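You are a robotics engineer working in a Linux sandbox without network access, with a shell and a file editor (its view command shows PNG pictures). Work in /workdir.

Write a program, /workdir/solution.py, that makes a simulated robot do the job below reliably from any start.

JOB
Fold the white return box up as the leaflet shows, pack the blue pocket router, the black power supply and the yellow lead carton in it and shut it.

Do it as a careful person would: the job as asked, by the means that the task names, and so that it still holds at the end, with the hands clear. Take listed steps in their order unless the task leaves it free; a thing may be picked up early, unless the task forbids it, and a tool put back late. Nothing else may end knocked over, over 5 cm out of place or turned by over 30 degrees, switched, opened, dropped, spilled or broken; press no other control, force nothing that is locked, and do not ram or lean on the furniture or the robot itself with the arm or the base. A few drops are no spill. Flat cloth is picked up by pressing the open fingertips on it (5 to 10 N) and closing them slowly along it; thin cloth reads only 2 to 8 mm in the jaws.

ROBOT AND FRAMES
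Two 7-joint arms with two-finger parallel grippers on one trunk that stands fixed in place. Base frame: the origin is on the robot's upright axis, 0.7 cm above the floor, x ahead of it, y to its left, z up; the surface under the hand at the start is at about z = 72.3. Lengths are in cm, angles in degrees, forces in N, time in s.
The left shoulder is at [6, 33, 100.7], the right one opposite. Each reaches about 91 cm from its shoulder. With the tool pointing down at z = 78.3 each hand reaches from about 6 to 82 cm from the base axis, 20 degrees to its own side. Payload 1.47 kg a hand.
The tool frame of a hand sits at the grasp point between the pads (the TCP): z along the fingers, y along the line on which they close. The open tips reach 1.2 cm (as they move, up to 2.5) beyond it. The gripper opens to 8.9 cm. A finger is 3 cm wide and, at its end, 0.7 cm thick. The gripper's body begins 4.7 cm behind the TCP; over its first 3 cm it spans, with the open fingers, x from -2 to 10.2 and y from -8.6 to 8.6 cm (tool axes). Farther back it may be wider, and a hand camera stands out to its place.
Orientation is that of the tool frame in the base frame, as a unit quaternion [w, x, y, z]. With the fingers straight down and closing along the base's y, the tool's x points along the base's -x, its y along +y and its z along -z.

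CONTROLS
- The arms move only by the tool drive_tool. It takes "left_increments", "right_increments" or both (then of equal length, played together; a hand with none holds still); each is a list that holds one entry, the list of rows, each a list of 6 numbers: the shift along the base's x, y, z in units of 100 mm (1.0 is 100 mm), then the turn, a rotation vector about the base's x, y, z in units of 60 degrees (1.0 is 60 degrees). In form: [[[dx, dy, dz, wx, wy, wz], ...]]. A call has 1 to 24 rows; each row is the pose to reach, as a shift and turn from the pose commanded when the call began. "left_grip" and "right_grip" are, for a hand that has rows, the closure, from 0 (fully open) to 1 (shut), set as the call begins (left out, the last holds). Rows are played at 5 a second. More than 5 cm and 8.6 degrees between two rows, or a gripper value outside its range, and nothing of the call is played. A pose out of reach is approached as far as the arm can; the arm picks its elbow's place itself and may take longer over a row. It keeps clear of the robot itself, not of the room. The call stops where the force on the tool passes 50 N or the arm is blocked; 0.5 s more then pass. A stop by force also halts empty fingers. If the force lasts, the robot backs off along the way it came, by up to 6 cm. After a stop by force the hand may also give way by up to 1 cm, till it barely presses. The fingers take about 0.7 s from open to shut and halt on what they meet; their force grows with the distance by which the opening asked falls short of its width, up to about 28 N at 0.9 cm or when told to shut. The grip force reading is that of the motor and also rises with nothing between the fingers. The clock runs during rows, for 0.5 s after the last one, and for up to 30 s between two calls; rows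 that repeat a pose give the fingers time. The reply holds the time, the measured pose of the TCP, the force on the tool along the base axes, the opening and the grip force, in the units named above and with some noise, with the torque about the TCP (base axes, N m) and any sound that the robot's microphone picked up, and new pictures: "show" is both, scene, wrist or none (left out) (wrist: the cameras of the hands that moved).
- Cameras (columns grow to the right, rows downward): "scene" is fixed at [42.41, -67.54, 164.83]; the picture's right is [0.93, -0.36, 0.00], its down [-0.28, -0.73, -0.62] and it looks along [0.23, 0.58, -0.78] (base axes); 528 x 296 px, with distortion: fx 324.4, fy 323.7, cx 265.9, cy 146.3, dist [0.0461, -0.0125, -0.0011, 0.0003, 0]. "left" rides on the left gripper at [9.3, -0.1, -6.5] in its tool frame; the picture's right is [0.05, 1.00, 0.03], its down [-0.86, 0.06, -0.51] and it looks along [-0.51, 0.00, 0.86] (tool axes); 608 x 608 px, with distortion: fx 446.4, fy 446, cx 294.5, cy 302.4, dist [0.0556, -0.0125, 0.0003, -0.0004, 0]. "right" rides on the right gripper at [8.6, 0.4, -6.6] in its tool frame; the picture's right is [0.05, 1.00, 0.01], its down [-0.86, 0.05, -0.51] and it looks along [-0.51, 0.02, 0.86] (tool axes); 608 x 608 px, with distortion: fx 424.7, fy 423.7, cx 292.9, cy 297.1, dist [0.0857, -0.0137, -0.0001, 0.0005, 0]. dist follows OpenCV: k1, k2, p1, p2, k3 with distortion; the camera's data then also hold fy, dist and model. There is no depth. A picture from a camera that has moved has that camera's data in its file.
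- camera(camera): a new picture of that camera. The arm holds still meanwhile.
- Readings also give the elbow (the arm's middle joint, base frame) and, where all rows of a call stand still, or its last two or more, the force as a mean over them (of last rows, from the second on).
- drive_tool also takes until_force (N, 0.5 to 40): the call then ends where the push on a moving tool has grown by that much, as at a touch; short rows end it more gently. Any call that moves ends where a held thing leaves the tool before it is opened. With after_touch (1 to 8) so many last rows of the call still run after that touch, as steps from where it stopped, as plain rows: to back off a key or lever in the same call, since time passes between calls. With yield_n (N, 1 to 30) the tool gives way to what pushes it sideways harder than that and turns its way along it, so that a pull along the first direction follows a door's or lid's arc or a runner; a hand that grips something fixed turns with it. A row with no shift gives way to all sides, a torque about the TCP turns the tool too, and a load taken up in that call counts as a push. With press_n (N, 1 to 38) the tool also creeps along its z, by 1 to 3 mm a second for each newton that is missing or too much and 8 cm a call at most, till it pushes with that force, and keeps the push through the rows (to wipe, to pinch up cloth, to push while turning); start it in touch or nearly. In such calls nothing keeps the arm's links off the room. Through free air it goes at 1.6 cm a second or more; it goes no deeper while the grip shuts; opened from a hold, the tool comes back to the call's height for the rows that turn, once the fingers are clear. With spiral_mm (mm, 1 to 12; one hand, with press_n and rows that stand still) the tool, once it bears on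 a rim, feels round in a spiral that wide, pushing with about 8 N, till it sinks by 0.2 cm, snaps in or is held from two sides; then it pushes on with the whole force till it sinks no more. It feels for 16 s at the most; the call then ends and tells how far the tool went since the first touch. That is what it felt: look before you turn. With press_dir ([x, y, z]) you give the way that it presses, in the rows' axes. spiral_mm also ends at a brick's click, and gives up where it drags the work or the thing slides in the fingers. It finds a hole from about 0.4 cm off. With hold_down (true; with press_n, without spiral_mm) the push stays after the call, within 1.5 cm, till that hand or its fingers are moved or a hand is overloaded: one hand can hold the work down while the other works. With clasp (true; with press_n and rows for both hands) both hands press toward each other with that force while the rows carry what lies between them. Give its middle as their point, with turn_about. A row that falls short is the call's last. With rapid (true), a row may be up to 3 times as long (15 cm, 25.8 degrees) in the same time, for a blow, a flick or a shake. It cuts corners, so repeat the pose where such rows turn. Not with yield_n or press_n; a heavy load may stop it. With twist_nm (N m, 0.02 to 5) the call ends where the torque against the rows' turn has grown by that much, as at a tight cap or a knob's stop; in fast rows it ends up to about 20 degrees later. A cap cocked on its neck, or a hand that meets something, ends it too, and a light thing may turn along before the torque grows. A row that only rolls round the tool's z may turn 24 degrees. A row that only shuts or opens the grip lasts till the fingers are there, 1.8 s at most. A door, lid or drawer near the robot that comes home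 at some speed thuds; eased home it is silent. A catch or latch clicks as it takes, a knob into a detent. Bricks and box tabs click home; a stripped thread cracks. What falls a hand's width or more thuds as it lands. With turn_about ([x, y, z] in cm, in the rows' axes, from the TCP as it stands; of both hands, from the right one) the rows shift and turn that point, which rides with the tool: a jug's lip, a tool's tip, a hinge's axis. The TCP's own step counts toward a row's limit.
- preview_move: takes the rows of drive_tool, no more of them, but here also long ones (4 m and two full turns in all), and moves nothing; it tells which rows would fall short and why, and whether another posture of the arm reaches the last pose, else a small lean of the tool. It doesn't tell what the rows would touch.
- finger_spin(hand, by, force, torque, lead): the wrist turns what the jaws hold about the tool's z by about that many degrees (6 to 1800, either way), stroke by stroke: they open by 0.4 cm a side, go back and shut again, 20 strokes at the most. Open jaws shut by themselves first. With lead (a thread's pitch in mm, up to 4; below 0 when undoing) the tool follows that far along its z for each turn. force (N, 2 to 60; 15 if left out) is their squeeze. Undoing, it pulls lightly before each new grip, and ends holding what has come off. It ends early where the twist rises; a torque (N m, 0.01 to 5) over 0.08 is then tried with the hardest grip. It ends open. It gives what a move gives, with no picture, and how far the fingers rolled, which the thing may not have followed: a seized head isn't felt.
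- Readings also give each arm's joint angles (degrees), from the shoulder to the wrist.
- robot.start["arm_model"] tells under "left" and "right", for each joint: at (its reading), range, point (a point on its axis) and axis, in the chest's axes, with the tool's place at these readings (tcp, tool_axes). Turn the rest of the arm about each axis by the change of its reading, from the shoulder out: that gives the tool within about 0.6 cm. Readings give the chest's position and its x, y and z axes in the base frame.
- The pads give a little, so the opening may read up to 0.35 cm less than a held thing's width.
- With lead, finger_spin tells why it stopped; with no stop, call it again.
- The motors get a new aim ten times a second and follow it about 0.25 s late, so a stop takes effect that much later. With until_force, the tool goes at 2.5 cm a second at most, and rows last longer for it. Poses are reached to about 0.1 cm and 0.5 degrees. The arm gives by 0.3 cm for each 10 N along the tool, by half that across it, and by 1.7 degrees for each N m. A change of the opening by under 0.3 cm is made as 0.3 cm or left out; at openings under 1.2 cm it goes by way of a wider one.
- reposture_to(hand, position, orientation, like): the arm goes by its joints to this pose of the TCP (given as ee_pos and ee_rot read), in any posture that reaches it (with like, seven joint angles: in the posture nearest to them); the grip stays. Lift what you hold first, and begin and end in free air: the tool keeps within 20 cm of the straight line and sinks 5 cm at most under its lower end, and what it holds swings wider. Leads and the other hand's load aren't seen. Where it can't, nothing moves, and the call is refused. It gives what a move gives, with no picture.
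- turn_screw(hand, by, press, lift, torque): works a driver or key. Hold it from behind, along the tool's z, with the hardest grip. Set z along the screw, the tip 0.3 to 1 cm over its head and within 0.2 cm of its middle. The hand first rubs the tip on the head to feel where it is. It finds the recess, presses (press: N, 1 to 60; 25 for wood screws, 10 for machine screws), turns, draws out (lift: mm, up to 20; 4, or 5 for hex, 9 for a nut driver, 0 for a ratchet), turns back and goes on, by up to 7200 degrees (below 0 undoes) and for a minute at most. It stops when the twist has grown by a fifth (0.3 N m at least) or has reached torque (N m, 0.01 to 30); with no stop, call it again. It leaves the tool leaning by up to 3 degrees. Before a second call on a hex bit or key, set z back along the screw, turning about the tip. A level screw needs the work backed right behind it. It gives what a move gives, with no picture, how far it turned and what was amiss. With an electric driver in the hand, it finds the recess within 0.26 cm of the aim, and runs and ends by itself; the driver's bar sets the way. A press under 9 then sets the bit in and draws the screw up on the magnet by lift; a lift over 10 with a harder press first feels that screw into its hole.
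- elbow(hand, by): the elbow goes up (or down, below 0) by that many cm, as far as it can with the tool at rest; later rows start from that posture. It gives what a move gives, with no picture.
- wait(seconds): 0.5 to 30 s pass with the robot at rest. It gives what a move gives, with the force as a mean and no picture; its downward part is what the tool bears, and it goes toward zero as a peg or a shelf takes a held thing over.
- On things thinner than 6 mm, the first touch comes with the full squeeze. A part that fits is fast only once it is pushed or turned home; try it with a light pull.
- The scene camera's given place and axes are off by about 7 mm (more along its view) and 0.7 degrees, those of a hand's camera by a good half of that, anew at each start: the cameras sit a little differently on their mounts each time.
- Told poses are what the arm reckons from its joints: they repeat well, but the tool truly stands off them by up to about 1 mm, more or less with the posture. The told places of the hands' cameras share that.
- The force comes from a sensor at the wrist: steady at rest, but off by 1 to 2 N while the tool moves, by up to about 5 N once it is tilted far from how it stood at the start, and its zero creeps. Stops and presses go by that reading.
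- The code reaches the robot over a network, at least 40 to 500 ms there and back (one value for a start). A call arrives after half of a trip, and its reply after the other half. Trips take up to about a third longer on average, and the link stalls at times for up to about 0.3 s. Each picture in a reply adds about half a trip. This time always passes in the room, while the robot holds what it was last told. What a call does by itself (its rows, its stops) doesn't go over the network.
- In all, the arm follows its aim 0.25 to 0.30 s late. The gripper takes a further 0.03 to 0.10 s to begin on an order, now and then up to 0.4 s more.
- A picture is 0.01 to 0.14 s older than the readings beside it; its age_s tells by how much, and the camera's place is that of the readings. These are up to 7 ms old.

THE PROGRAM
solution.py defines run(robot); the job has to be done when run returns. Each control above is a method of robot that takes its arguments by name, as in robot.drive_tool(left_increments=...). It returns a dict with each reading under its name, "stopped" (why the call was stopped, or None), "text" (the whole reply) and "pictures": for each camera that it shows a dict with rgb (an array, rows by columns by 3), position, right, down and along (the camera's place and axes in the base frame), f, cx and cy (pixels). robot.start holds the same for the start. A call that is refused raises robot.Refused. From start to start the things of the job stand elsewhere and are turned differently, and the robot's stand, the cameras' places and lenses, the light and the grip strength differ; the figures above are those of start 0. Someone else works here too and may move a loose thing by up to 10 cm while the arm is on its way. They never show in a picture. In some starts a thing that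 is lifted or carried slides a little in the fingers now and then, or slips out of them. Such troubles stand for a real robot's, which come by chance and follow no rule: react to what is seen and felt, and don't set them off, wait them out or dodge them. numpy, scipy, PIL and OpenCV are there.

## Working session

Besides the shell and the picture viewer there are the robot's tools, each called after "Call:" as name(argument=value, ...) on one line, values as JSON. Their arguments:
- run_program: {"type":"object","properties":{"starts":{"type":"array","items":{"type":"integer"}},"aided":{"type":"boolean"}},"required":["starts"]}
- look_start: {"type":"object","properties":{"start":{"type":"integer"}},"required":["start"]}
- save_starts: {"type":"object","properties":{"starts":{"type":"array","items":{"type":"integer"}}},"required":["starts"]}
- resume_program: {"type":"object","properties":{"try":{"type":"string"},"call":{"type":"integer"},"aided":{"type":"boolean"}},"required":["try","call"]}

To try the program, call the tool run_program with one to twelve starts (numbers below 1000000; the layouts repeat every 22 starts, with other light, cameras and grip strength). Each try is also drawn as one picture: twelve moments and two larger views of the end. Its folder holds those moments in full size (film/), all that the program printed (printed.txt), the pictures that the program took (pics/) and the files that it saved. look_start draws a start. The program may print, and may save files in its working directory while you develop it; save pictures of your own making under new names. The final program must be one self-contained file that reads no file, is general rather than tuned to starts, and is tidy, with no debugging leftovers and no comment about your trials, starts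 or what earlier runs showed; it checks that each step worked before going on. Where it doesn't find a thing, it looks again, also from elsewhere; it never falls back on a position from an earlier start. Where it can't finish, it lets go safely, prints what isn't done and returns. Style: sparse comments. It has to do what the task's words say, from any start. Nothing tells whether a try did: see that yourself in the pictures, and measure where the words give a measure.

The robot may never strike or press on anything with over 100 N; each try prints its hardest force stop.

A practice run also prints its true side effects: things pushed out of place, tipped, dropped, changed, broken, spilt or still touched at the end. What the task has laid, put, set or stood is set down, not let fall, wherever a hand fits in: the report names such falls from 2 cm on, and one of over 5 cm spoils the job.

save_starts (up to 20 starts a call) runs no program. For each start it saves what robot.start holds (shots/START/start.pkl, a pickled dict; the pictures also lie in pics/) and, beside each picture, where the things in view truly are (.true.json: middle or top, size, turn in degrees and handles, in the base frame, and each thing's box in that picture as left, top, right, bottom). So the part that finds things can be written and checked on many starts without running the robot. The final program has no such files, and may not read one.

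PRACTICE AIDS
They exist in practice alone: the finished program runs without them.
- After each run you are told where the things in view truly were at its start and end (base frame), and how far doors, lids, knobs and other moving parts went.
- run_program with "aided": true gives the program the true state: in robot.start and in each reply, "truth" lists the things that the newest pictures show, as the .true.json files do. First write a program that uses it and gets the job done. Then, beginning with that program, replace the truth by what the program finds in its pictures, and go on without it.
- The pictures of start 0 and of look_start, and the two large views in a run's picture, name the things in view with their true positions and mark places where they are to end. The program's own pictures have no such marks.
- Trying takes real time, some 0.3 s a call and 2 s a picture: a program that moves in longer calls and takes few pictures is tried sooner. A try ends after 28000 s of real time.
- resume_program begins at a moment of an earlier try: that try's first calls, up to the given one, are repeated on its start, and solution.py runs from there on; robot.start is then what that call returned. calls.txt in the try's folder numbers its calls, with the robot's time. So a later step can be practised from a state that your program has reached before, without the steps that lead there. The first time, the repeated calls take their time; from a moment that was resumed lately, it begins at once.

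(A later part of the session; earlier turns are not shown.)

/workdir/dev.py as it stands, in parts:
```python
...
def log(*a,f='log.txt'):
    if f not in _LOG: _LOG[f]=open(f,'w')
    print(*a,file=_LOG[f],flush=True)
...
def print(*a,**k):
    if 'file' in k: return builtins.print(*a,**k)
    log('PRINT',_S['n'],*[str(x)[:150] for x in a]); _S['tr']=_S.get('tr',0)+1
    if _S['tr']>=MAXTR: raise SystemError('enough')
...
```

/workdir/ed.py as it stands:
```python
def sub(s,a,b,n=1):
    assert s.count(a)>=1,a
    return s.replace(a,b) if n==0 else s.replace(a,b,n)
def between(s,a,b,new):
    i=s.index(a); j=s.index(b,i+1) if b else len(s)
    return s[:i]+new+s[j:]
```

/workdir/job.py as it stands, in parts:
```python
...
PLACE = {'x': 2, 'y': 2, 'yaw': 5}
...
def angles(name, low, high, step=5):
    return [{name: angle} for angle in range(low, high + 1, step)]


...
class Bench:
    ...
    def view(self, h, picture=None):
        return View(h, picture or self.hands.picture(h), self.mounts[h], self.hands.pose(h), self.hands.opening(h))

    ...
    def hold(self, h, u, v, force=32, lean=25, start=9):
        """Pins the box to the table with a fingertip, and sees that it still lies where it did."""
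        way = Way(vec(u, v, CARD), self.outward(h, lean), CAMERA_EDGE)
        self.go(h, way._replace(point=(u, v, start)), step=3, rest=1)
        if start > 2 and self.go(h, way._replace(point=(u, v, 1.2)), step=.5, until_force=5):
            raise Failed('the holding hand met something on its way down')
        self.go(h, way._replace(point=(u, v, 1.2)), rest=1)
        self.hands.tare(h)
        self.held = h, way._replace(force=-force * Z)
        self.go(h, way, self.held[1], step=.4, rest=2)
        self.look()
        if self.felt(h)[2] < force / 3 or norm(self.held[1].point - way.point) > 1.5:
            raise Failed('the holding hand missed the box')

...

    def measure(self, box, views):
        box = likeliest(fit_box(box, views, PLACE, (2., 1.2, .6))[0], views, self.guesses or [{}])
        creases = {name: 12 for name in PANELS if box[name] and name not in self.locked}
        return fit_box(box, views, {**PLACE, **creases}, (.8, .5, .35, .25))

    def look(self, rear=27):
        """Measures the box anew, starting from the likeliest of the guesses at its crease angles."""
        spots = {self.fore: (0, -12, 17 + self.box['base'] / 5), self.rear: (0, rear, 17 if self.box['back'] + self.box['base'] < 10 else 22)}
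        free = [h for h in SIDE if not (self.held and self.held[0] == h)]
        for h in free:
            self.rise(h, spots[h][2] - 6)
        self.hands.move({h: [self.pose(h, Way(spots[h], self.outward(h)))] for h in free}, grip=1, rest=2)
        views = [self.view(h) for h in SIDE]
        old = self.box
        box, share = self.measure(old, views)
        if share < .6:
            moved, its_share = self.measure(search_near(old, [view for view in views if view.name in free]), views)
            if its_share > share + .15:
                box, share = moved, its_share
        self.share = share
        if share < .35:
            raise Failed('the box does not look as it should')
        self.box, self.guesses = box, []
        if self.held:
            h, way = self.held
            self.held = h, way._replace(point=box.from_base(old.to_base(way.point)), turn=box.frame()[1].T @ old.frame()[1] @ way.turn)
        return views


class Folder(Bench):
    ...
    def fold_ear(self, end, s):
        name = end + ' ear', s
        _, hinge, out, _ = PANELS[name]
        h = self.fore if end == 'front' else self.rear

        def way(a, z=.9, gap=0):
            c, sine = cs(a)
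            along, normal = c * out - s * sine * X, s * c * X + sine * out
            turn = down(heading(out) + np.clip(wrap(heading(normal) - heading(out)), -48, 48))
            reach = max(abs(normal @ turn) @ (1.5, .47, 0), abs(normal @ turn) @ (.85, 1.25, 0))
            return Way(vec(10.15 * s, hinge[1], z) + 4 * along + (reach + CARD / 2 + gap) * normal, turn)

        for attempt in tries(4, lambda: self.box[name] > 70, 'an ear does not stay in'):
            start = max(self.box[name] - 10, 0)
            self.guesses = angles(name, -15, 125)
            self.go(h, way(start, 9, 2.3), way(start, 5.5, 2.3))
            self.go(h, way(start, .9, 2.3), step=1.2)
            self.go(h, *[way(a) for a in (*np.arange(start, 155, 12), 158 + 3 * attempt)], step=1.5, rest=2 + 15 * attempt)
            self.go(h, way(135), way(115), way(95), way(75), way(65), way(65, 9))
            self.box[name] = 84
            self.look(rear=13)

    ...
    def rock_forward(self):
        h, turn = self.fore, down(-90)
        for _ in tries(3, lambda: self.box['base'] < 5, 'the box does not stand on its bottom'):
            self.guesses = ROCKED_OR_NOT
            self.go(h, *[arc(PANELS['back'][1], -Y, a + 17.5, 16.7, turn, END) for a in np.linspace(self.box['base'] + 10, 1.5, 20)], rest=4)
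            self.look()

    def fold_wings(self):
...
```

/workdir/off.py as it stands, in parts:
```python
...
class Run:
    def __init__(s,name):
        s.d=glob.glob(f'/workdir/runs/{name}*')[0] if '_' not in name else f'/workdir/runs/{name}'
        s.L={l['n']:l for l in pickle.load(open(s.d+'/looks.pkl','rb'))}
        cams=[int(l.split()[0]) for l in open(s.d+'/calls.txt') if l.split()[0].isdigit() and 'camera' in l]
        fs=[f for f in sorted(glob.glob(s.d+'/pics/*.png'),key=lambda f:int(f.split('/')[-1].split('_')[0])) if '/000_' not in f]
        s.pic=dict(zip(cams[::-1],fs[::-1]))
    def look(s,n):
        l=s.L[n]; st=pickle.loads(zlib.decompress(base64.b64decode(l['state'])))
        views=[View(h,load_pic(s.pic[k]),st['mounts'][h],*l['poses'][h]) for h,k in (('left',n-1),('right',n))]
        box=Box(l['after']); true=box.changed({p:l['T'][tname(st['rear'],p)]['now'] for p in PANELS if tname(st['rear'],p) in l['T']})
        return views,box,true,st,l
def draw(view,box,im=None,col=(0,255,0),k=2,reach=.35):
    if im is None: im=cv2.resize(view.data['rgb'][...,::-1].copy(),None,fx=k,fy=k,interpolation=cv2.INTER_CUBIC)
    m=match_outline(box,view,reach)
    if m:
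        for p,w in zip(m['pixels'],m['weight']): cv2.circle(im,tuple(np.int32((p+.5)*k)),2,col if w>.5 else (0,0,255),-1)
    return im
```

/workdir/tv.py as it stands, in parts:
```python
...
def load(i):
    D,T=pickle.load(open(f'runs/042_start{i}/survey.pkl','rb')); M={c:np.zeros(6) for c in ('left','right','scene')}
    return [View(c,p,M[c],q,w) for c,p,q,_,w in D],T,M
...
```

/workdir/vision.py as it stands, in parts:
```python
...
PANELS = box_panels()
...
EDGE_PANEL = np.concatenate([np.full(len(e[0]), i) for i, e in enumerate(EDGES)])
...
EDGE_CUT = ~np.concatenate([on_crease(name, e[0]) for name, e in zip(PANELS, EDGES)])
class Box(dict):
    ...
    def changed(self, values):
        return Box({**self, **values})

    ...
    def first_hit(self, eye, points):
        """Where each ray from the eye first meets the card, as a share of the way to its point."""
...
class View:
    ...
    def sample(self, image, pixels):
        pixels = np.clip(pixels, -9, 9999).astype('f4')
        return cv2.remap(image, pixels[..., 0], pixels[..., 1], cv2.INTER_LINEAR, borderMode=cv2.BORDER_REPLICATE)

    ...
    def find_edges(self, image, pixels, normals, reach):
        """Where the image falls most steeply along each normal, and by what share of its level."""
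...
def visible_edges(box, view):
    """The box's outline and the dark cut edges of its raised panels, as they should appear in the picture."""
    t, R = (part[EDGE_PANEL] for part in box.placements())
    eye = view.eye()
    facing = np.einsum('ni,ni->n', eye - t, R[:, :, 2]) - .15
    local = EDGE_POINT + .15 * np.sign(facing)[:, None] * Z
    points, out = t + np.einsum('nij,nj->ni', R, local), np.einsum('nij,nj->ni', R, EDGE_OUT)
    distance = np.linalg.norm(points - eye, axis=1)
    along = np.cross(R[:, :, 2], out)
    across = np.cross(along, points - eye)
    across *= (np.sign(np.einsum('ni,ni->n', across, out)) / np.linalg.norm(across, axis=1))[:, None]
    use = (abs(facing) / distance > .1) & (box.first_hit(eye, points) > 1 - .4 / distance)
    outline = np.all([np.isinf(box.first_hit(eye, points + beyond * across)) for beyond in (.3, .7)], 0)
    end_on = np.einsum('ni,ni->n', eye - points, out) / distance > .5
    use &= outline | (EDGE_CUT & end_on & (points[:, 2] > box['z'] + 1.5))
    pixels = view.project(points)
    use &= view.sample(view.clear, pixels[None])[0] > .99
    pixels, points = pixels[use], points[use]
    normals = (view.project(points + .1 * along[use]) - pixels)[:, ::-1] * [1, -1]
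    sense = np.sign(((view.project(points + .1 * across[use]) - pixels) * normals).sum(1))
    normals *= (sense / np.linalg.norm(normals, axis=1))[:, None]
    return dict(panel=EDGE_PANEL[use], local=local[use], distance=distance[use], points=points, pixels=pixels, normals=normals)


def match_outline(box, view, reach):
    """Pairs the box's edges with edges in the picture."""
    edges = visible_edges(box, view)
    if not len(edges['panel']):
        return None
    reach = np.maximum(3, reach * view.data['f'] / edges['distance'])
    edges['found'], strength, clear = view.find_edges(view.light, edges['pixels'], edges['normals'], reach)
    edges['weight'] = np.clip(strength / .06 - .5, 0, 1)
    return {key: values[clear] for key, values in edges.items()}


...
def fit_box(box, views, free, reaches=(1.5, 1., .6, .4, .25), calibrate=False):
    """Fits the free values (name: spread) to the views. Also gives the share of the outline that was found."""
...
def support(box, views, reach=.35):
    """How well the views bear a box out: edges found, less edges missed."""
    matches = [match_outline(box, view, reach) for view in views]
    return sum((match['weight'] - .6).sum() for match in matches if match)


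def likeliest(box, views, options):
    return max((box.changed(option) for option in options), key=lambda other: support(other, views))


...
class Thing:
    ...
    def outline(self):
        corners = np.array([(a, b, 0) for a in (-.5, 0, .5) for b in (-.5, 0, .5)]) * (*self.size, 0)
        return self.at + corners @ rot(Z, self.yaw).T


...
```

```bash
cd /workdir && ./M 053 | cut -c1-2500 && cat > /tmp/a.py <<'E'
exec(open('/workdir/off.py').read())
R=Run('053_start0'); print(sorted(R.L))
views,box,true,st,l=R.look(198)
print(st['rear'],{k:round(v) for k,v in box.items()},{k:round(v) for k,v in true.items()})
v=[x for x in views if x.name==st['rear']][0]
cv2.imwrite('/workdir/v/a.png',np.hstack([draw(v,box),draw(v,true)])[::1,::1])
im=cv2.imread('/workdir/v/a.png'); cv2.imwrite('/workdir/v/a.png',cv2.resize(im,None,fx=.7,fy=.7,interpolation=cv2.INTER_AREA))
E
python3 /tmp/a.py
```

```text
## 053_start0 | 21 survey (66.1,-0.1,-79.5) 
 edge [46.4 0. 72.24] -4.3
 29 black True [ 56.44 -39.6 ] 157 [5.95 3.86] err[ 0.94 -0.4 ] -0
 | 61 lay_out (58.2,7.9,-91.0) ; 70 (56.9,8.9,-93.7) | 123 fold_sides side+ 87 ; 143 side- 89 | 158 fold_ear fear+ 81 ; 166 fear- 81 ; 187 bear+ 84 ; 198 bear- 35/82 ; 207 bear- 45/92 ; 217 bear- 40/97 
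 PRINT 227 Trouble: an ear does not stay in
 | 233 carry_out (56.4,9.5,-93.1) | 248 fold_ear bear- 35/99 ; 257 bear- 40/99 ; 267 bear- 35/99 ; 277 bear- 40/100 
 PRINT 277 Trouble: an ear does not stay in
 ABORT

## 053_start11 | 21 survey (40.8,-0.9,66.5) 
 edge [23.6 0. 73.88] -4.1
 78 yello False true [66.0, -29.2, 74.9]
 82 yello False true [66.0, -29.2, 74.9]
 85 yello False true [66.0, -29.2, 74.9]
 | 120 lay_out (41.0,-7.8,81.5) ; 129 (41.0,-8.7,84.9) | 157 fold_sides side+ 88 ; 182 side- 89 | 197 fold_ear fear+ 80 ; 205 fear- 81 ; 226 bear+ 83 ; 237 bear- 84 | 264 fold_front top 24/8 inner 0/19 {276 raised front 88 top 53 inner 38} {278 pressed top 86 inner 21} 
 ! 291 tuck_inner_wall:964 F[-0. -5.92 0.83][-1. 13.4 -3.3] B[0.02 5.25 0.96][ 0.4 -9.1 30.1] {stopped: stopped in row 4 (left hand): the force on the tool passed its limit at 50 N (the readings are from }
 PRINT 291 Trouble: stopped in row 4 (left hand): the force on the tool passed its limit at 50 N (the readings are from after the stop); the commanded pose is now the mea
 | 298 carry_out front 92 top 90/79 inner 90/100 | 305 hold q.63 fear+ 83/90 CLICKCLICK {317 tucked inner 98} | 326 fold_front top 90 {337 tipped front 90 top 86 inner 93 back 56} | 345 loosen_back top 90 back 21 | 352 hold (40.9,-9.3,84.6) {358 upright back 90 lid 9} | 367 raise_back back 34 | 375 hold base 32 | 390 fold_wings wing+ 94 ; 420 wing- 94 | 450 fold_flap flap 67 
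 PRINT 463 Trouble: the box does not look as it should
 ABORT

## 053_start13 | 21 survey (57.0,6.1,127.9) 
 edge [40. 0. 73.4] 5.3
 49 black False true [57.1, -19.2, 74.6]
 53 black False true [57.1, -19.2, 74.6]
 59 black False true [57.1, -19.2, 74.6]
 63 black False true [57.1, -19.2, 74.6]
 69 black False true [57.1, -19.2, 74.6]
 73 black False true [57.1, -19.2, 74.6]
 79 black False true [57.1, -19.2, 74.6]
 83 black False true [57.1, -19.2, 74.6]
 89 black False true [57.1, -19.2, 74.6]
 93 black False true [57.1, -19.2, 74.6]
 99 black False true [57.1, -19.2, 74.6]
 103 black False true [57.1, -19.2, 74.6]
 109 black False true [57.1, -19.2, 74.6]
 113 black False true [57.1, -19.2, 74.6]
 119 black False true [57.1, -19.2, 74.6]
 123 black False true [57.1, -19.2, 74.6]
 129 black False true [57.1, -19.2, 74.6]
 133 black False true [57.1, -19.2, 74.6]
 139 black False true [57.1, -19.2, 74.6]
 143 black False true [57.1, -19.2, 74.6]
 PRINT 146 Trouble: the black power supply could not be picked up
 152 black False true [57.1, -19.2, 74.6]
 156 black False true [57.1, -19.2, 74.6]
 162 black False true [57.1, -19.2, 74.6]
 166 black False true [57.1, -19.2, 74.6]
 172 black False true [57.1, -19.2, 74.6]
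 176 black False true [57.1, -19.2, 74.6]
 182 black False true [57.1, -19.2, 74.6]
 186 black False true [57.1, -19.2, 74.6]
 192 black False true [57.1, -19.2, 74.6]
 196 black False true [57.1, -19.2, 74.6]
 202 black False true [57.1, -19.2, 74.6]
 206 black False true [57.1, -19.2, 74.6]
 212 black False true [57.1, -19.2, 74.6]
 216 black False true [57.1, -19.2, 74.6]
 222 black False true [57.1, -19.2, 74.6]
 226 black False true [57.1, -19.2, 74.6]
 232 black False true [57.1, -19.2, 74.6]
 236 black False true [57.1, -19.2, 74.6]
 242 black False true [57.1, -19.2, 74.6]
 246 black False true [57.1, -19.2, 74.6]
 PRINT 249 Trouble: the black power supply could not be picked up
 ABORT

## 053_start16 | 21 survey (58.9,12.6,-133.6) 
 edge [41.6 0. 72.13] 6.8
 55 black True [ 74.35 -14.74] 37 [4.22 3.55] err[ 1.75 -2.34] -89
 59 black True [ 74.21 -14.96] 27 [4.43 3.86] err[ 1.61 -2.56] 81
 63 black True [ 74.28 -15.03] 27 [4.18 3.6 ] err[ 1.68 -2.63] 81
 67 black True [ 74.19 -14.92] 27 [4.36 3.95] err[ 1.59 -2.52] 81
 71 black True [ 74.33 -14.95] 28 [4.32 3.79] err[ 1.73 -2.55] 82
 PRINT 71 Trouble: the black power supply could not be picked up
 81 black True [ 74.26 -14.98] 28 [4.48 3.8 ] err[ 1.66 -2.58] 82
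 85 black True [ 74.23 -15. ] 27 [4.19 3.6 ] err[ 1.63 -2.6 ] 81
 89 black True [ 74.26 -14.94] 27 [4.46 3.95] err[ 1.66 -2.54] 81
 93 black True [ 74.23 -15.01] 27 [4.19 3.6 ] err[ 1.63 -2.61] 81
 97 black True [ 74.31 -15.06] 27 [4.18 3.6 ] err[ 1.71 -2.66] 81
 PRINT 97 Trouble: the black power supply could not be picked up
 ABORT

[21, 51, 61, 70, 97, 104, 123, 130, 143, 150, 158, 166, 172, 179, 187, 198, 207, 217, 227, 233, 240, 248, 257, 267, 277]
right {'x': 57, 'y': 9, 'z': 72, 'yaw': -94, ('side', 1): 82, ('front ear', 1): 80, ('back ear', 1): 84, ('side', -1): 85, ('front ear', -1): 81, ('back ear', -1): 35} {'x': 57, 'y': 9, 'z': 72, 'yaw': -94, ('side', 1): 83, ('front ear', 1): 82, ('back ear', 1): 82, ('side', -1): 86, ('front ear', -1): 83, ('back ear', -1): 82, 'front': 0, 'top': 0, 'inner': 0, 'back': 0, 'lid': 0}
```

View /workdir/v/a.png

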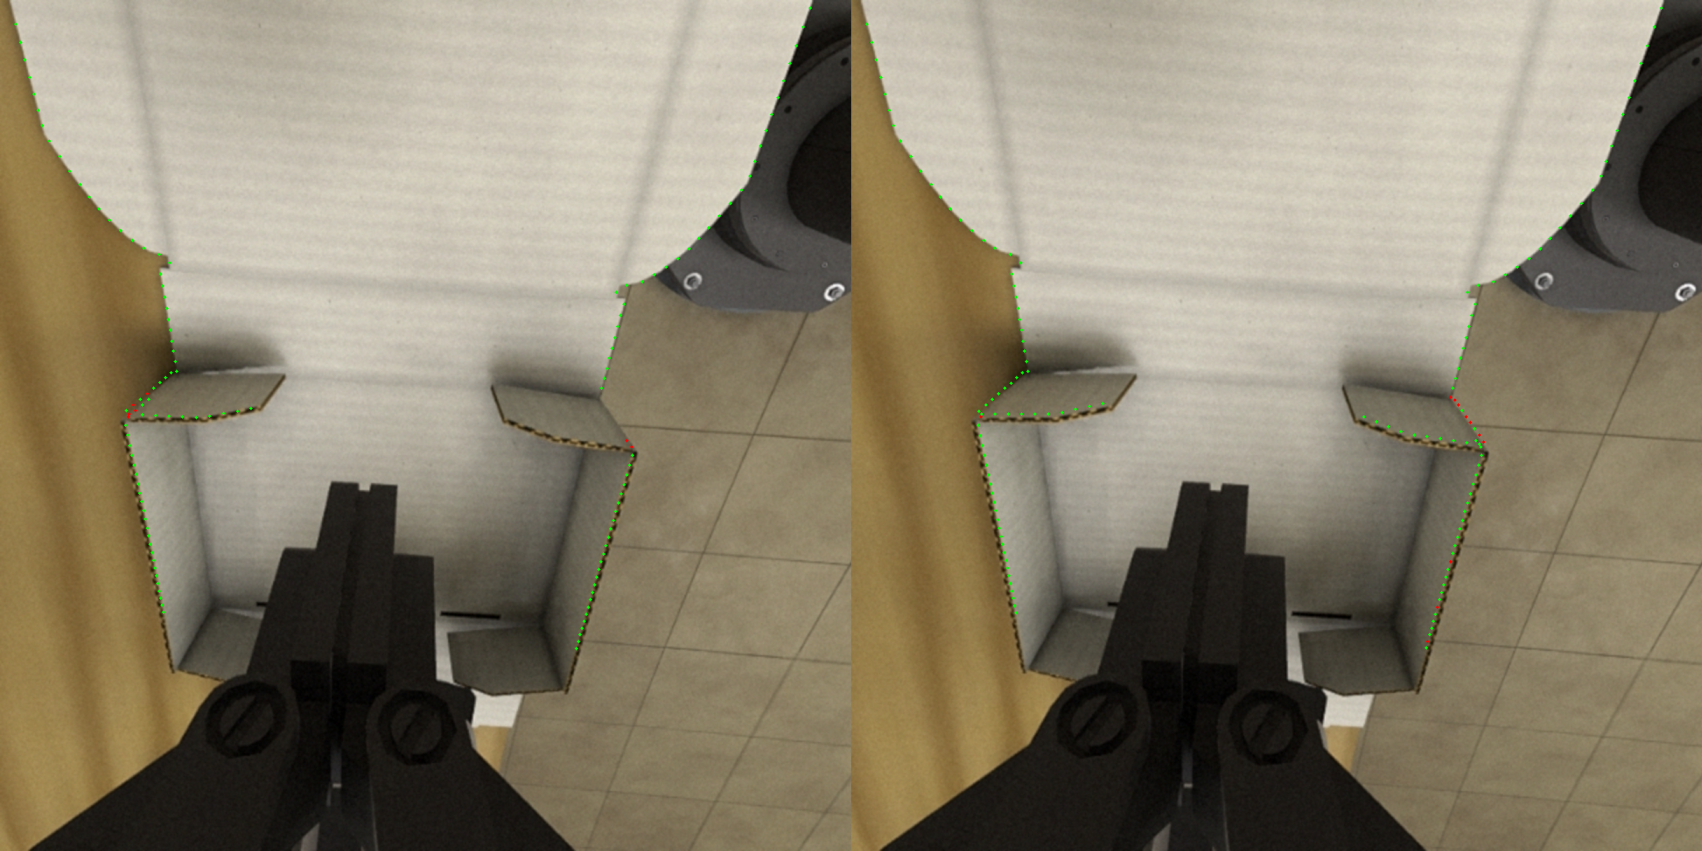

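```bash
cd /workdir && cat > ts.py <<'E'
"scan each raised panel's angle in all saved looks; list wrong argmaxes and small margins"
exec(open('/workdir/off.py').read())
import os
pat=sys.argv[1:] or ['05']
n=bad=0; margins=[]
for d in sorted(sum([glob.glob(f'/workdir/runs/{p}*') for p in pat],[])):
    if not os.path.exists(d+'/looks.pkl'): continue
    R=Run(d.split('/')[-1]); tags={int(l.split()[0]):l for l in open(d+'/log.txt') if l.split() and l.split()[0].isdigit() and ' q0' in l}
    prev=None
    for k in sorted(R.L):
        try: views,box,true,st,l=R.look(k)
        except Exception as e: continue
        tag=tags.get(k,'- hold').split()[1]
        kinds={'fold_sides':['side'],'fold_ear':['front ear','back ear'],'fold_wings':['wing'],'fold_flap':['flap']}.get(tag,[])
        names=[p for p in PANELS if (p if isinstance(p,str) else p[0]) in kinds]
        if names and prev is not None:
            name=max(names,key=lambda p:abs(true[p]-prev[p])+abs(true[p]-box[p]))
            A=np.arange(-15 if 'ear' in name[0] else 0,126,5); s=np.array([support(box.changed({name:a}),views) for a in A])
            far=abs(A-true[name])>12; m=s[~far].max()-s[far].max(); n+=1; margins.append(m)
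            if m<2: bad+=m<0; print(d[-11:],k,name,round(true[name]),'best',A[s.argmax()],'far',A[far][s[far].argmax()],round(m,1))
        prev=true
print(n,bad,np.percentile(margins,[0,10,50]))
E
time python3 ts.py 05
python3 - <<'E'
exec(open('/workdir/ed.py').read())
s=open('/workdir/vision.py').read()
s=sub(s,"""    use = (abs(facing) / distance > .1) & (box.first_hit(eye, points) > 1 - .4 / distance)
""","""    use = box.first_hit(eye, points) > 1 - .4 / distance
""")
s=sub(s,"use &= outline | (EDGE_CUT","use &= (outline & (abs(facing) / distance > .1)) | (EDGE_CUT")
open('/workdir/vision.py','w').write(s)
E
time python3 ts.py 05
```

```text
050_start11 212 ('back ear', 1) 82 best 70 far 95 0.0
050_start11 223 ('back ear', -1) 82 best 80 far 100 1.2
/050_start2 177 ('back ear', 1) 83 best 65 far 65 -1.2
/050_start2 186 ('back ear', 1) 92 best 70 far 70 0.0
/050_start2 196 ('back ear', 1) 97 best 75 far 75 0.0
/050_start2 204 ('back ear', -1) 82 best 50 far 50 -2.6
/051_start0 199 ('back ear', -1) 82 best 40 far 40 -1.0
/053_start0 198 ('back ear', -1) 82 best 85 far 45 0.6
/053_start0 207 ('back ear', -1) 92 best 95 far 40 0.1
/053_start0 217 ('back ear', -1) 97 best 40 far 40 -1.0
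/053_start0 227 ('back ear', -1) 99 best 40 far 40 -2.8
/053_start0 248 ('back ear', -1) 99 best 40 far 40 -3.0
/053_start0 257 ('back ear', -1) 99 best 40 far 40 -1.8
/053_start0 267 ('back ear', -1) 99 best 35 far 35 -2.1
/053_start0 277 ('back ear', -1) 100 best 40 far 40 -3.9
49 9 [-3.93 -1.88  6.2 ]
050_start11 212 ('back ear', 1) 82 best 70 far 95 0.0
050_start11 223 ('back ear', -1) 82 best 80 far 100 1.2
/050_start2 156 ('front ear', -1) 82 best 80 far 45 0.9
/050_start2 177 ('back ear', 1) 83 best 65 far 65 -1.2
/050_start2 186 ('back ear', 1) 92 best 70 far 70 0.0
/050_start2 196 ('back ear', 1) 97 best 75 far 75 0.0
/050_start2 204 ('back ear', -1) 82 best 50 far 50 -2.6
/051_start0 199 ('back ear', -1) 82 best 50 far 50 -1.1
/053_start0 198 ('back ear', -1) 82 best 45 far 45 -0.6
/053_start0 207 ('back ear', -1) 92 best 50 far 50 -1.3
/053_start0 217 ('back ear', -1) 97 best 100 far 45 0.8
/053_start0 227 ('back ear', -1) 99 best 50 far 50 -0.1
/053_start0 248 ('back ear', -1) 99 best 50 far 50 -2.0
/053_start0 257 ('back ear', -1) 99 best 50 far 50 -1.9
/053_start0 267 ('back ear', -1) 99 best 50 far 50 -3.0
/053_start0 277 ('back ear', -1) 100 best 50 far 50 -1.9
49 10 [-3.01 -1.4   6.11]
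real	0m29.436s
user	0m28.999s
sys	0m0.492s

real	0m27.318s
user	0m27.038s
sys	0m0.456s
```

```bash
cd /workdir && cat > /tmp/a.py <<'E'
exec(open('/workdir/off.py').read())
R=Run('053_start0')
views,box,true,st,l=R.look(267)
names=list(PANELS)
for a in (50,99):
    b=box.changed({('back ear',-1):a})
    for v in views:
        m=match_outline(b,v,.35)
        print(a,v.name,{short:(int((m['panel']==i).sum()),round(float(m['weight'][m['panel']==i].sum()),1)) for i,short in enumerate(names) if (m['panel']==i).any()})
ims=[]
for v in views:
    ims.append(np.hstack([draw(v,box.changed({('back ear',-1):a}),k=1) for a in (50,99)]))
cv2.imwrite('/workdir/v/a.png',np.vstack(ims))
E
python3 /tmp/a.py
```

```text
50 left {('front ear', 1): (4, 4.0), ('front ear', -1): (3, 3.0)}
50 right {'base': (1, 1.0), 'back': (18, 17.0), 'lid': (2, 2.0), ('side', 1): (26, 26.0), ('back ear', 1): (18, 16.0), ('wing', 1): (18, 18.0), ('side', -1): (30, 26.4), ('back ear', -1): (11, 7.9), ('wing', -1): (21, 21.0)}
99 left {('front ear', 1): (4, 4.0), ('front ear', -1): (3, 3.0)}
99 right {'base': (2, 1.0), 'back': (18, 17.0), 'lid': (2, 2.0), ('side', 1): (26, 26.0), ('back ear', 1): (18, 16.0), ('wing', 1): (18, 18.0), ('side', -1): (34, 27.1), ('back ear', -1): (18, 12.6), ('wing', -1): (21, 21.0)}
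```

View /workdir/v/a.png

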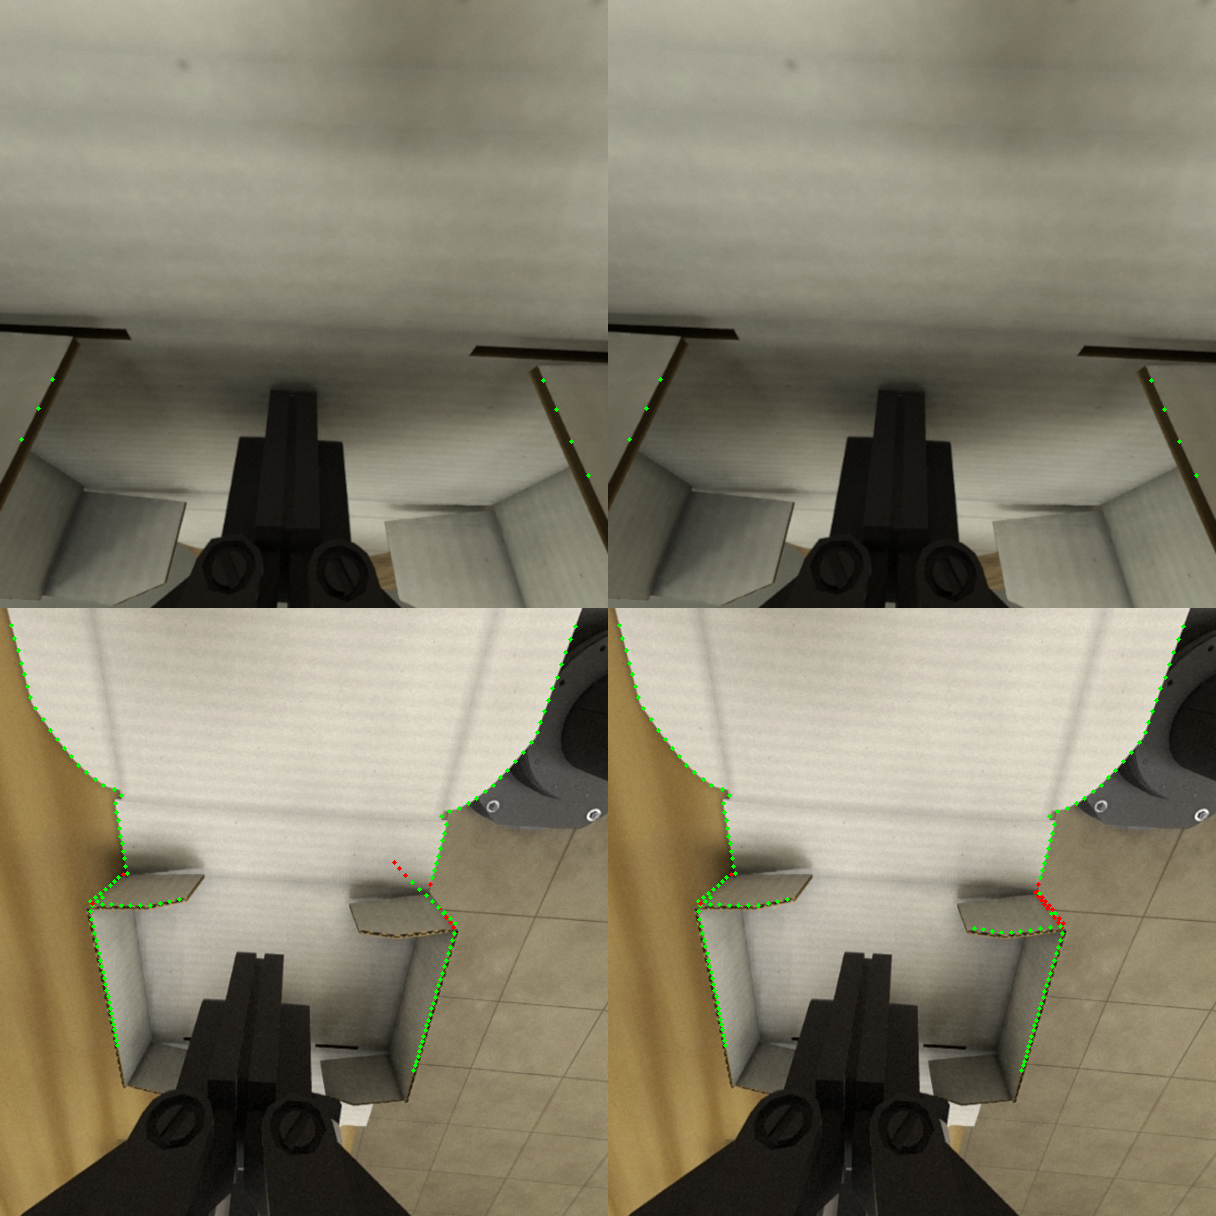

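```bash
cd /workdir && python3 - <<'E'
exec(open('/workdir/ed.py').read())
s=open('/workdir/vision.py').read()
s=sub(s,"""    end_on = np.einsum('ni,ni->n', eye - points, out) / distance > .5
    use &= (outline & (abs(facing) / distance > .1)) | (EDGE_CUT & end_on & (points[:, 2] > box['z'] + 1.5))
""","""    dark = EDGE_CUT & (np.einsum('ni,ni->n', eye - points, out) / distance > .5) & (points[:, 2] > box['z'] + 1.5)
    use &= dark | (outline & (abs(facing) / distance > .1))
""")
s=sub(s,"return dict(panel=EDGE_PANEL[use], local=local[use], distance=distance[use], points=points, pixels=pixels, normals=normals)",
"return dict(panel=EDGE_PANEL[use], cut=EDGE_CUT[use], dark=dark[use], outline=outline[use], local=local[use], distance=distance[use],\n                points=points, pixels=pixels, normals=normals)")
s=sub(s,"    edges['weight'] = np.clip","    edges['strength'] = strength\n    edges['weight'] = np.clip")
open('/workdir/vision.py','w').write(s)
E
cat > /tmp/a.py <<'E'
exec(open('/workdir/off.py').read())
import os
S={}
rng=np.random.default_rng(0)
for d in sorted(glob.glob('/workdir/runs/05*')):
    if not os.path.exists(d+'/looks.pkl'): continue
    R=Run(d.split('/')[-1])
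    for k in sorted(R.L)[::2]:
        try: views,box,true,st,l=R.look(k)
        except Exception: continue
        if max(abs(box[p]-true[p]) for p in PANELS)>6: continue
        for key,b in (('true',box),('false',box.changed({p:box[p]+rng.choice([-1,1])*rng.uniform(20,45) for p in PANELS if box[p]>50 and p[0]!='side'}))):
            for v in views:
                m=match_outline(b,v,.35)
                if not m: continue
                L=np.log(v.light); bh=cv2.morphologyEx(L,cv2.MORPH_BLACKHAT,np.ones((13,13)))
                r=np.max([v.sample(bh,(m['found']+t*m['normals'])[None])[0] for t in (1,2,3,4)],0) if len(m['found']) else []
                sel=np.array([list(PANELS)[i][0]!='side' and box[list(PANELS)[i]]>50 for i in m['panel']],bool)
                for nm,q in (('dark in',m['dark']&~m['outline']),('dark out',m['dark']&m['outline']),('cut',m['cut']&~m['dark']),('crease',~m['cut'])):
                    q=q&sel
                    if q.any(): S.setdefault((nm,key),[]).append(np.c_[m['strength'][q],r[q]])
for k in sorted(S):
    a=np.vstack(S[k]); print(k,len(a),np.percentile(a[:,0],[5,15,50,75,90]),np.percentile(a[:,1],[5,15,50,75,90]))
E
python3 /tmp/a.py
```

```text
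('crease', 'false') 910 [0.   0.   0.2  0.35 0.44] [0.03 0.07 0.19 0.31 0.66]
('crease', 'true') 854 [0.   0.07 0.31 0.43 0.48] [0.08 0.12 0.23 0.53 0.7 ]
('cut', 'false') 268 [0.   0.   0.01 0.05 0.17] [0.   0.01 0.06 0.17 0.42]
('cut', 'true') 207 [0.   0.01 0.26 0.37 0.49] [0.03 0.06 0.15 0.33 0.47]
('dark in', 'false') 767 [0.   0.   0.01 0.03 0.09] [0.   0.01 0.04 0.17 0.41]
('dark in', 'true') 582 [0.01 0.14 0.34 0.44 0.52] [0.1  0.21 0.42 0.61 0.88]
('dark out', 'false') 109 [0.   0.   0.09 0.24 0.33] [0.01 0.07 0.23 0.38 0.61]
('dark out', 'true') 82 [0.   0.01 0.41 0.46 0.54] [0.15 0.23 0.33 0.47 0.74]
```

```bash
cd /workdir && python3 - <<'E'
exec(open('/workdir/ed.py').read())
s=open('/workdir/vision.py').read()
s=sub(s,"return dict(panel=EDGE_PANEL[use], cut=EDGE_CUT[use], dark=dark[use], outline=outline[use], local=local[use], distance=distance[use],\n                points=points, pixels=pixels, normals=normals)",
"return dict(panel=EDGE_PANEL[use], local=local[use], distance=distance[use], points=points, pixels=pixels, normals=normals,\n                telling=(.5 + .5 * EDGE_CUT + 1.5 * dark)[use])")
s=sub(s,"""    edges['found'], strength, clear = view.find_edges(view.light, edges['pixels'], edges['normals'], reach)
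    edges['strength'] = strength
    edges['weight'] = np.clip(strength / .06 - .5, 0, 1)""","""    edges['found'], edges['strength'], clear = view.find_edges(view.light, edges['pixels'], edges['normals'], reach)
    edges['weight'] = np.clip(edges['strength'] / .06 - .5, 0, 1)""")
s=sub(s,"return sum((match['weight'] - .6).sum() for match in matches if match)","return sum(match['telling'] @ (np.clip(match['strength'] / .2, 0, 1) - .5) for match in matches if match)")
open('/workdir/vision.py','w').write(s)
E
sed -i 's/if m<2/if m<5/' ts.py; python3 ts.py 05 04
```

```text
/043_start7 139 ('back ear', 1) 85 best 85 far 105 0.8
/043_start7 148 ('back ear', 1) 94 best 95 far 80 0.7
050_start11 212 ('back ear', 1) 82 best 25 far 25 -2.0
050_start11 223 ('back ear', -1) 82 best 80 far 20 3.5
/050_start2 177 ('back ear', 1) 83 best 20 far 20 -1.2
/050_start2 186 ('back ear', 1) 92 best 20 far 20 -1.6
/050_start2 196 ('back ear', 1) 97 best 25 far 25 -2.9
/050_start2 204 ('back ear', -1) 82 best 50 far 50 -1.4
54 5 [-2.92  0.72 13.56]
```

```bash
cd /workdir && tail -22 runs/053_start11/calls.log | cut -c1-170 && cat > /tmp/a.py <<'E'
exec(open('/workdir/off.py').read())
R=Run('053_start11'); print(sorted(R.L)[-8:], sorted(R.pic)[-8:])
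cv2.imwrite('/workdir/v/a.png',np.hstack([cv2.imread(R.pic[k]) for k in sorted(R.pic)[-2:]]))
E
python3 /tmp/a.py
```

```text
438 catch_edge:843 B[ 0.03 33.55  0.04][-1.3  7.6  6.8] 
439 catch_edge:847 F[-0.05 18.44  0.73][-0.5 -3.3 33. ] B[ 0.03 33.55  0.03][-1.1  8.2 10.5] 
440 prise:854 F[-0.04 18.44  0.73][-0.1 -7.3 32.5] B[ 0.07 32.45  2.68][-1.4 18.5 11.4] 
441 prise:856 F[-0.05 18.43  0.73][-1.  -0.6 32.6] B[ 0.01 34.7   1.76][-0.8  0.5  0.3] 
442 fold:876 F[-0.05 18.43  0.74][-0.4  0.8 33.1] B[-0.04 34.57  0.09][-0.1 -0.2  0.2] 
443 fold:877 F[-0.04 18.44  0.73][-0.9 -2.3 32.9] B[-0.11 29.69  3.08][-0.2  4.3 -1.6] 
444 fold:880 F[-0.05 18.43  0.73][ 0.4 -0.4 31.7] B[-0.1  28.11  2.64][-2.1  3.8  2. ] 
445 fold:881 
446 fold:882 F[-0.05 18.43  0.74][-0.2  0.4 33.1] B[ 0.03 30.43  7.88][-0.2  0.   0.5] 
447 rise:679 B[-0.08 30.42 16.01][-0.4  0.2  0.5] 
448 look:716 B[-0.04 27.01 21.97][-0.6 -0.   0.9] g1.00 w0.0 15.4 
450 fold_flap t842 q0.81 (40.9,-9.1,84.5) err[-0.    0.05  0.03] flap 67/67
451 lid_pinned:1068 F[-0.05 18.33  0.74][-0.2  0.8 32.8] B[ 0.03 35.03 23.93][-0.2  0.   0.5] 
452 release:702 F[-0.03 18.33  0.86][-0.1  0.1 -0.1] 
453 rise:679 F[-0.03 18.35  2.04][ 0.   0.2 -0.2] 
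454 lid_pinned:1070 F[-0.07 13.46 18.53][-0.  -0.5  0.2] 
455 look:716 F[ -0.01 -12.01  23.43][ 0.5 -0.4  0. ] g1.00 w0.0 14.6 B[-0.05 26.99 21.88][-0.2  0.   0.4] g1.00 w0.0 16.1 
457 lid_pinned t854 q0.77 (41.0,-9.1,84.6)
458 rock_forward:1079 F[-0.02 -5.09 10.42][ 0.3  0.1 -0.1] 
459 rock_forward:1079 F[-0.02 -7.74  5.49][ 0.6  0.3 -0.1] 
460 rise:679 F[-0.01 -7.69 17.51][0.5 0.2 0.2] 
461 look:716 F[ -0.03 -11.97  23.49][ 0.2 -0.2  0.1] g1.00 w0.0 14.4 B[ 0.04 26.97 21.92][-0.4  0.2  0.4] g1.00 w0.0 16.3 
[390, 397, 405, 420, 427, 435, 450, 457] [434, 435, 449, 450, 456, 457, 462, 463]
```

View /workdir/v/a.png

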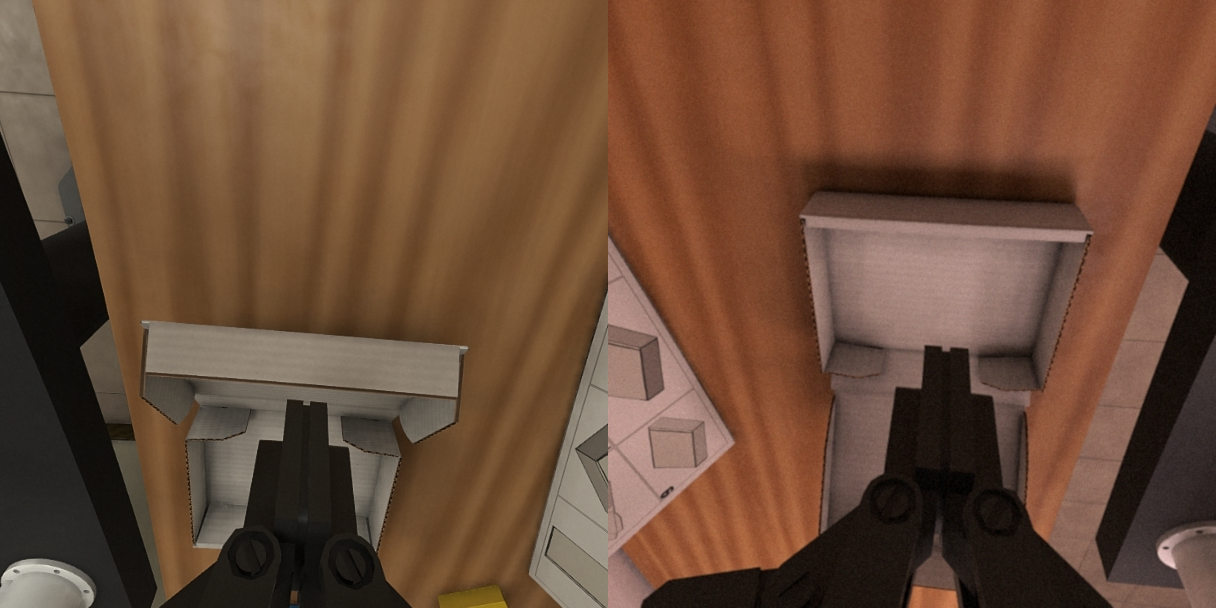

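```bash
cd /workdir && python3 - <<'E'
exec(open('/workdir/ed.py').read())
s=open('/workdir/job.py').read()
s=between(s,"    def measure(self","        free = [h for h",'''    def measure(self, box, views):
        guesses = self.guesses or [{}]
        starts = [box] + [likeliest(box, views, guesses)] * bool(self.guesses)
        box = likeliest(box, views, [likeliest(fit_box(start, views, PLACE, (2., 1.2, .6))[0], views, guesses) for start in starts])
        creases = {name: 12 for name in PANELS if box[name] and name not in self.locked}
        return fit_box(box, views, {**PLACE, **creases}, (.8, .5, .35, .25))

    def look(self):
        """Measures the box anew, starting from the likeliest of the guesses at its crease angles."""
        over_ears = self.box['side', -1] > 45 and not self.locked
        spots = {self.fore: (0, -12, 17 + self.box['base'] / 5),
                 self.rear: (0, 13 if over_ears else 27, 17 if self.box['back'] + self.box['base'] < 10 else 22)}
''')
s=sub(s,"self.look(rear=13)","self.look()")
s=sub(s,"""1.5, 20)], rest=4)
            self.look()""","""1.5, 20)], rest=4)
            self.box.update({'base': 0, 'back': self.box['base'] + 2})
            self.look()""")
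open('/workdir/job.py','w').write(s)
E
cat > /tmp/a.py <<'E'
exec(open('/workdir/off.py').read())
ims=[cv2.imread(Run(r).pic[k]) for r,k in (('053_start13',49),('053_start16',55),('053_start11',78),('053_start11',82))]
cv2.imwrite('/workdir/v/a.png',np.vstack([np.hstack(ims[:2]),np.hstack(ims[2:])]))
E
python3 /tmp/a.py; python3 -c "
import json;print(json.load(open('/workdir/shots/13/pics/000_scene.true.json')))" | cut -c1-1800
```

```text
{'time_s': 0.0, 'things': [{'name': 'white return box', 'centre': [57.1, 6.0, 73.5], 'size': [20.3, 16.3, 0.3], 'yaw': 38.0, 'tilt': 0, 'foot_top_z': [73.4, 73.7], 'box': [252, 131, 317, 172]}, {'name': 'blue pocket router', 'centre': [58.5, 51.3, 74.5], 'size': [5.6, 8.2, 2.3], 'yaw': -66.0, 'tilt': 0, 'foot_top_z': [73.4, 75.7], 'box': [228, 238, 257, 261]}, {'name': 'white return box inside', 'top': [57.0, 6.2, 73.7], 'size': [17.6, 12.6], 'yaw': 38.0}, {'name': 'black power supply', 'centre': [57.1, -19.2, 74.6], 'size': [3.8, 6.9, 2.5], 'yaw': 50.0, 'tilt': 0, 'foot_top_z': [73.4, 75.8], 'box': [290, 102, 304, 114]}, {'name': 'yellow lead carton', 'centre': [65.3, -28.3, 74.5], 'size': [4.2, 8.4, 2.2], 'yaw': 58.0, 'tilt': 0, 'foot_top_z': [73.4, 75.5], 'box': [275, 86, 294, 102]}, {'name': 'white return box lid', 'centre': [44.5, 22.3, 73.5], 'moves': 'turns', 'axis': [0.79, 0.61, 0.0], 'pivot': [49.2, 16.2, 73.5], 'now': -0.0, 'shut_open': [90.0, 0.0], 'box': [273, 166, 342, 214]}, {'name': 'white return box lid flap', 'centre': [38.6, 29.8, 73.5], 'handles': [[37.9, 30.7, 73.5]], 'moves': 'turns', 'axis': [0.79, 0.61, 0.0], 'pivot': [39.8, 28.3, 73.5], 'now': 0.0, 'shut_open': [90.0, 0.0], 'box': [292, 196, 344, 222]}, {'name': 'white return box left lid wing', 'centre': [35.2, 15.4, 73.5], 'handles': [[33.5, 15.5, 73.5]], 'moves':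 'turns', 'axis': [-0.61, 0.79, 0.0], 'pivot': [36.8, 16.3, 73.5], 'now': 0.0, 'shut_open': [90.0, 0.0], 'box': [322, 166, 348, 194]}, {'name': 'white return box left front ear', 'centre': [53.8, -10.1, 73.5], 'handles': [[55.9, -11.3, 73.5]], 'moves': 'turns', 'axis': [-0.79, -0.61, 0.0], 'pivot': [51.9, -7.8, 73.5], 'now': -0.0, 'shut_open': [90.0, 0.0], 'box': [293, 120, 308, 131]}, {'name': 'white return box left side', 'centre': [
```

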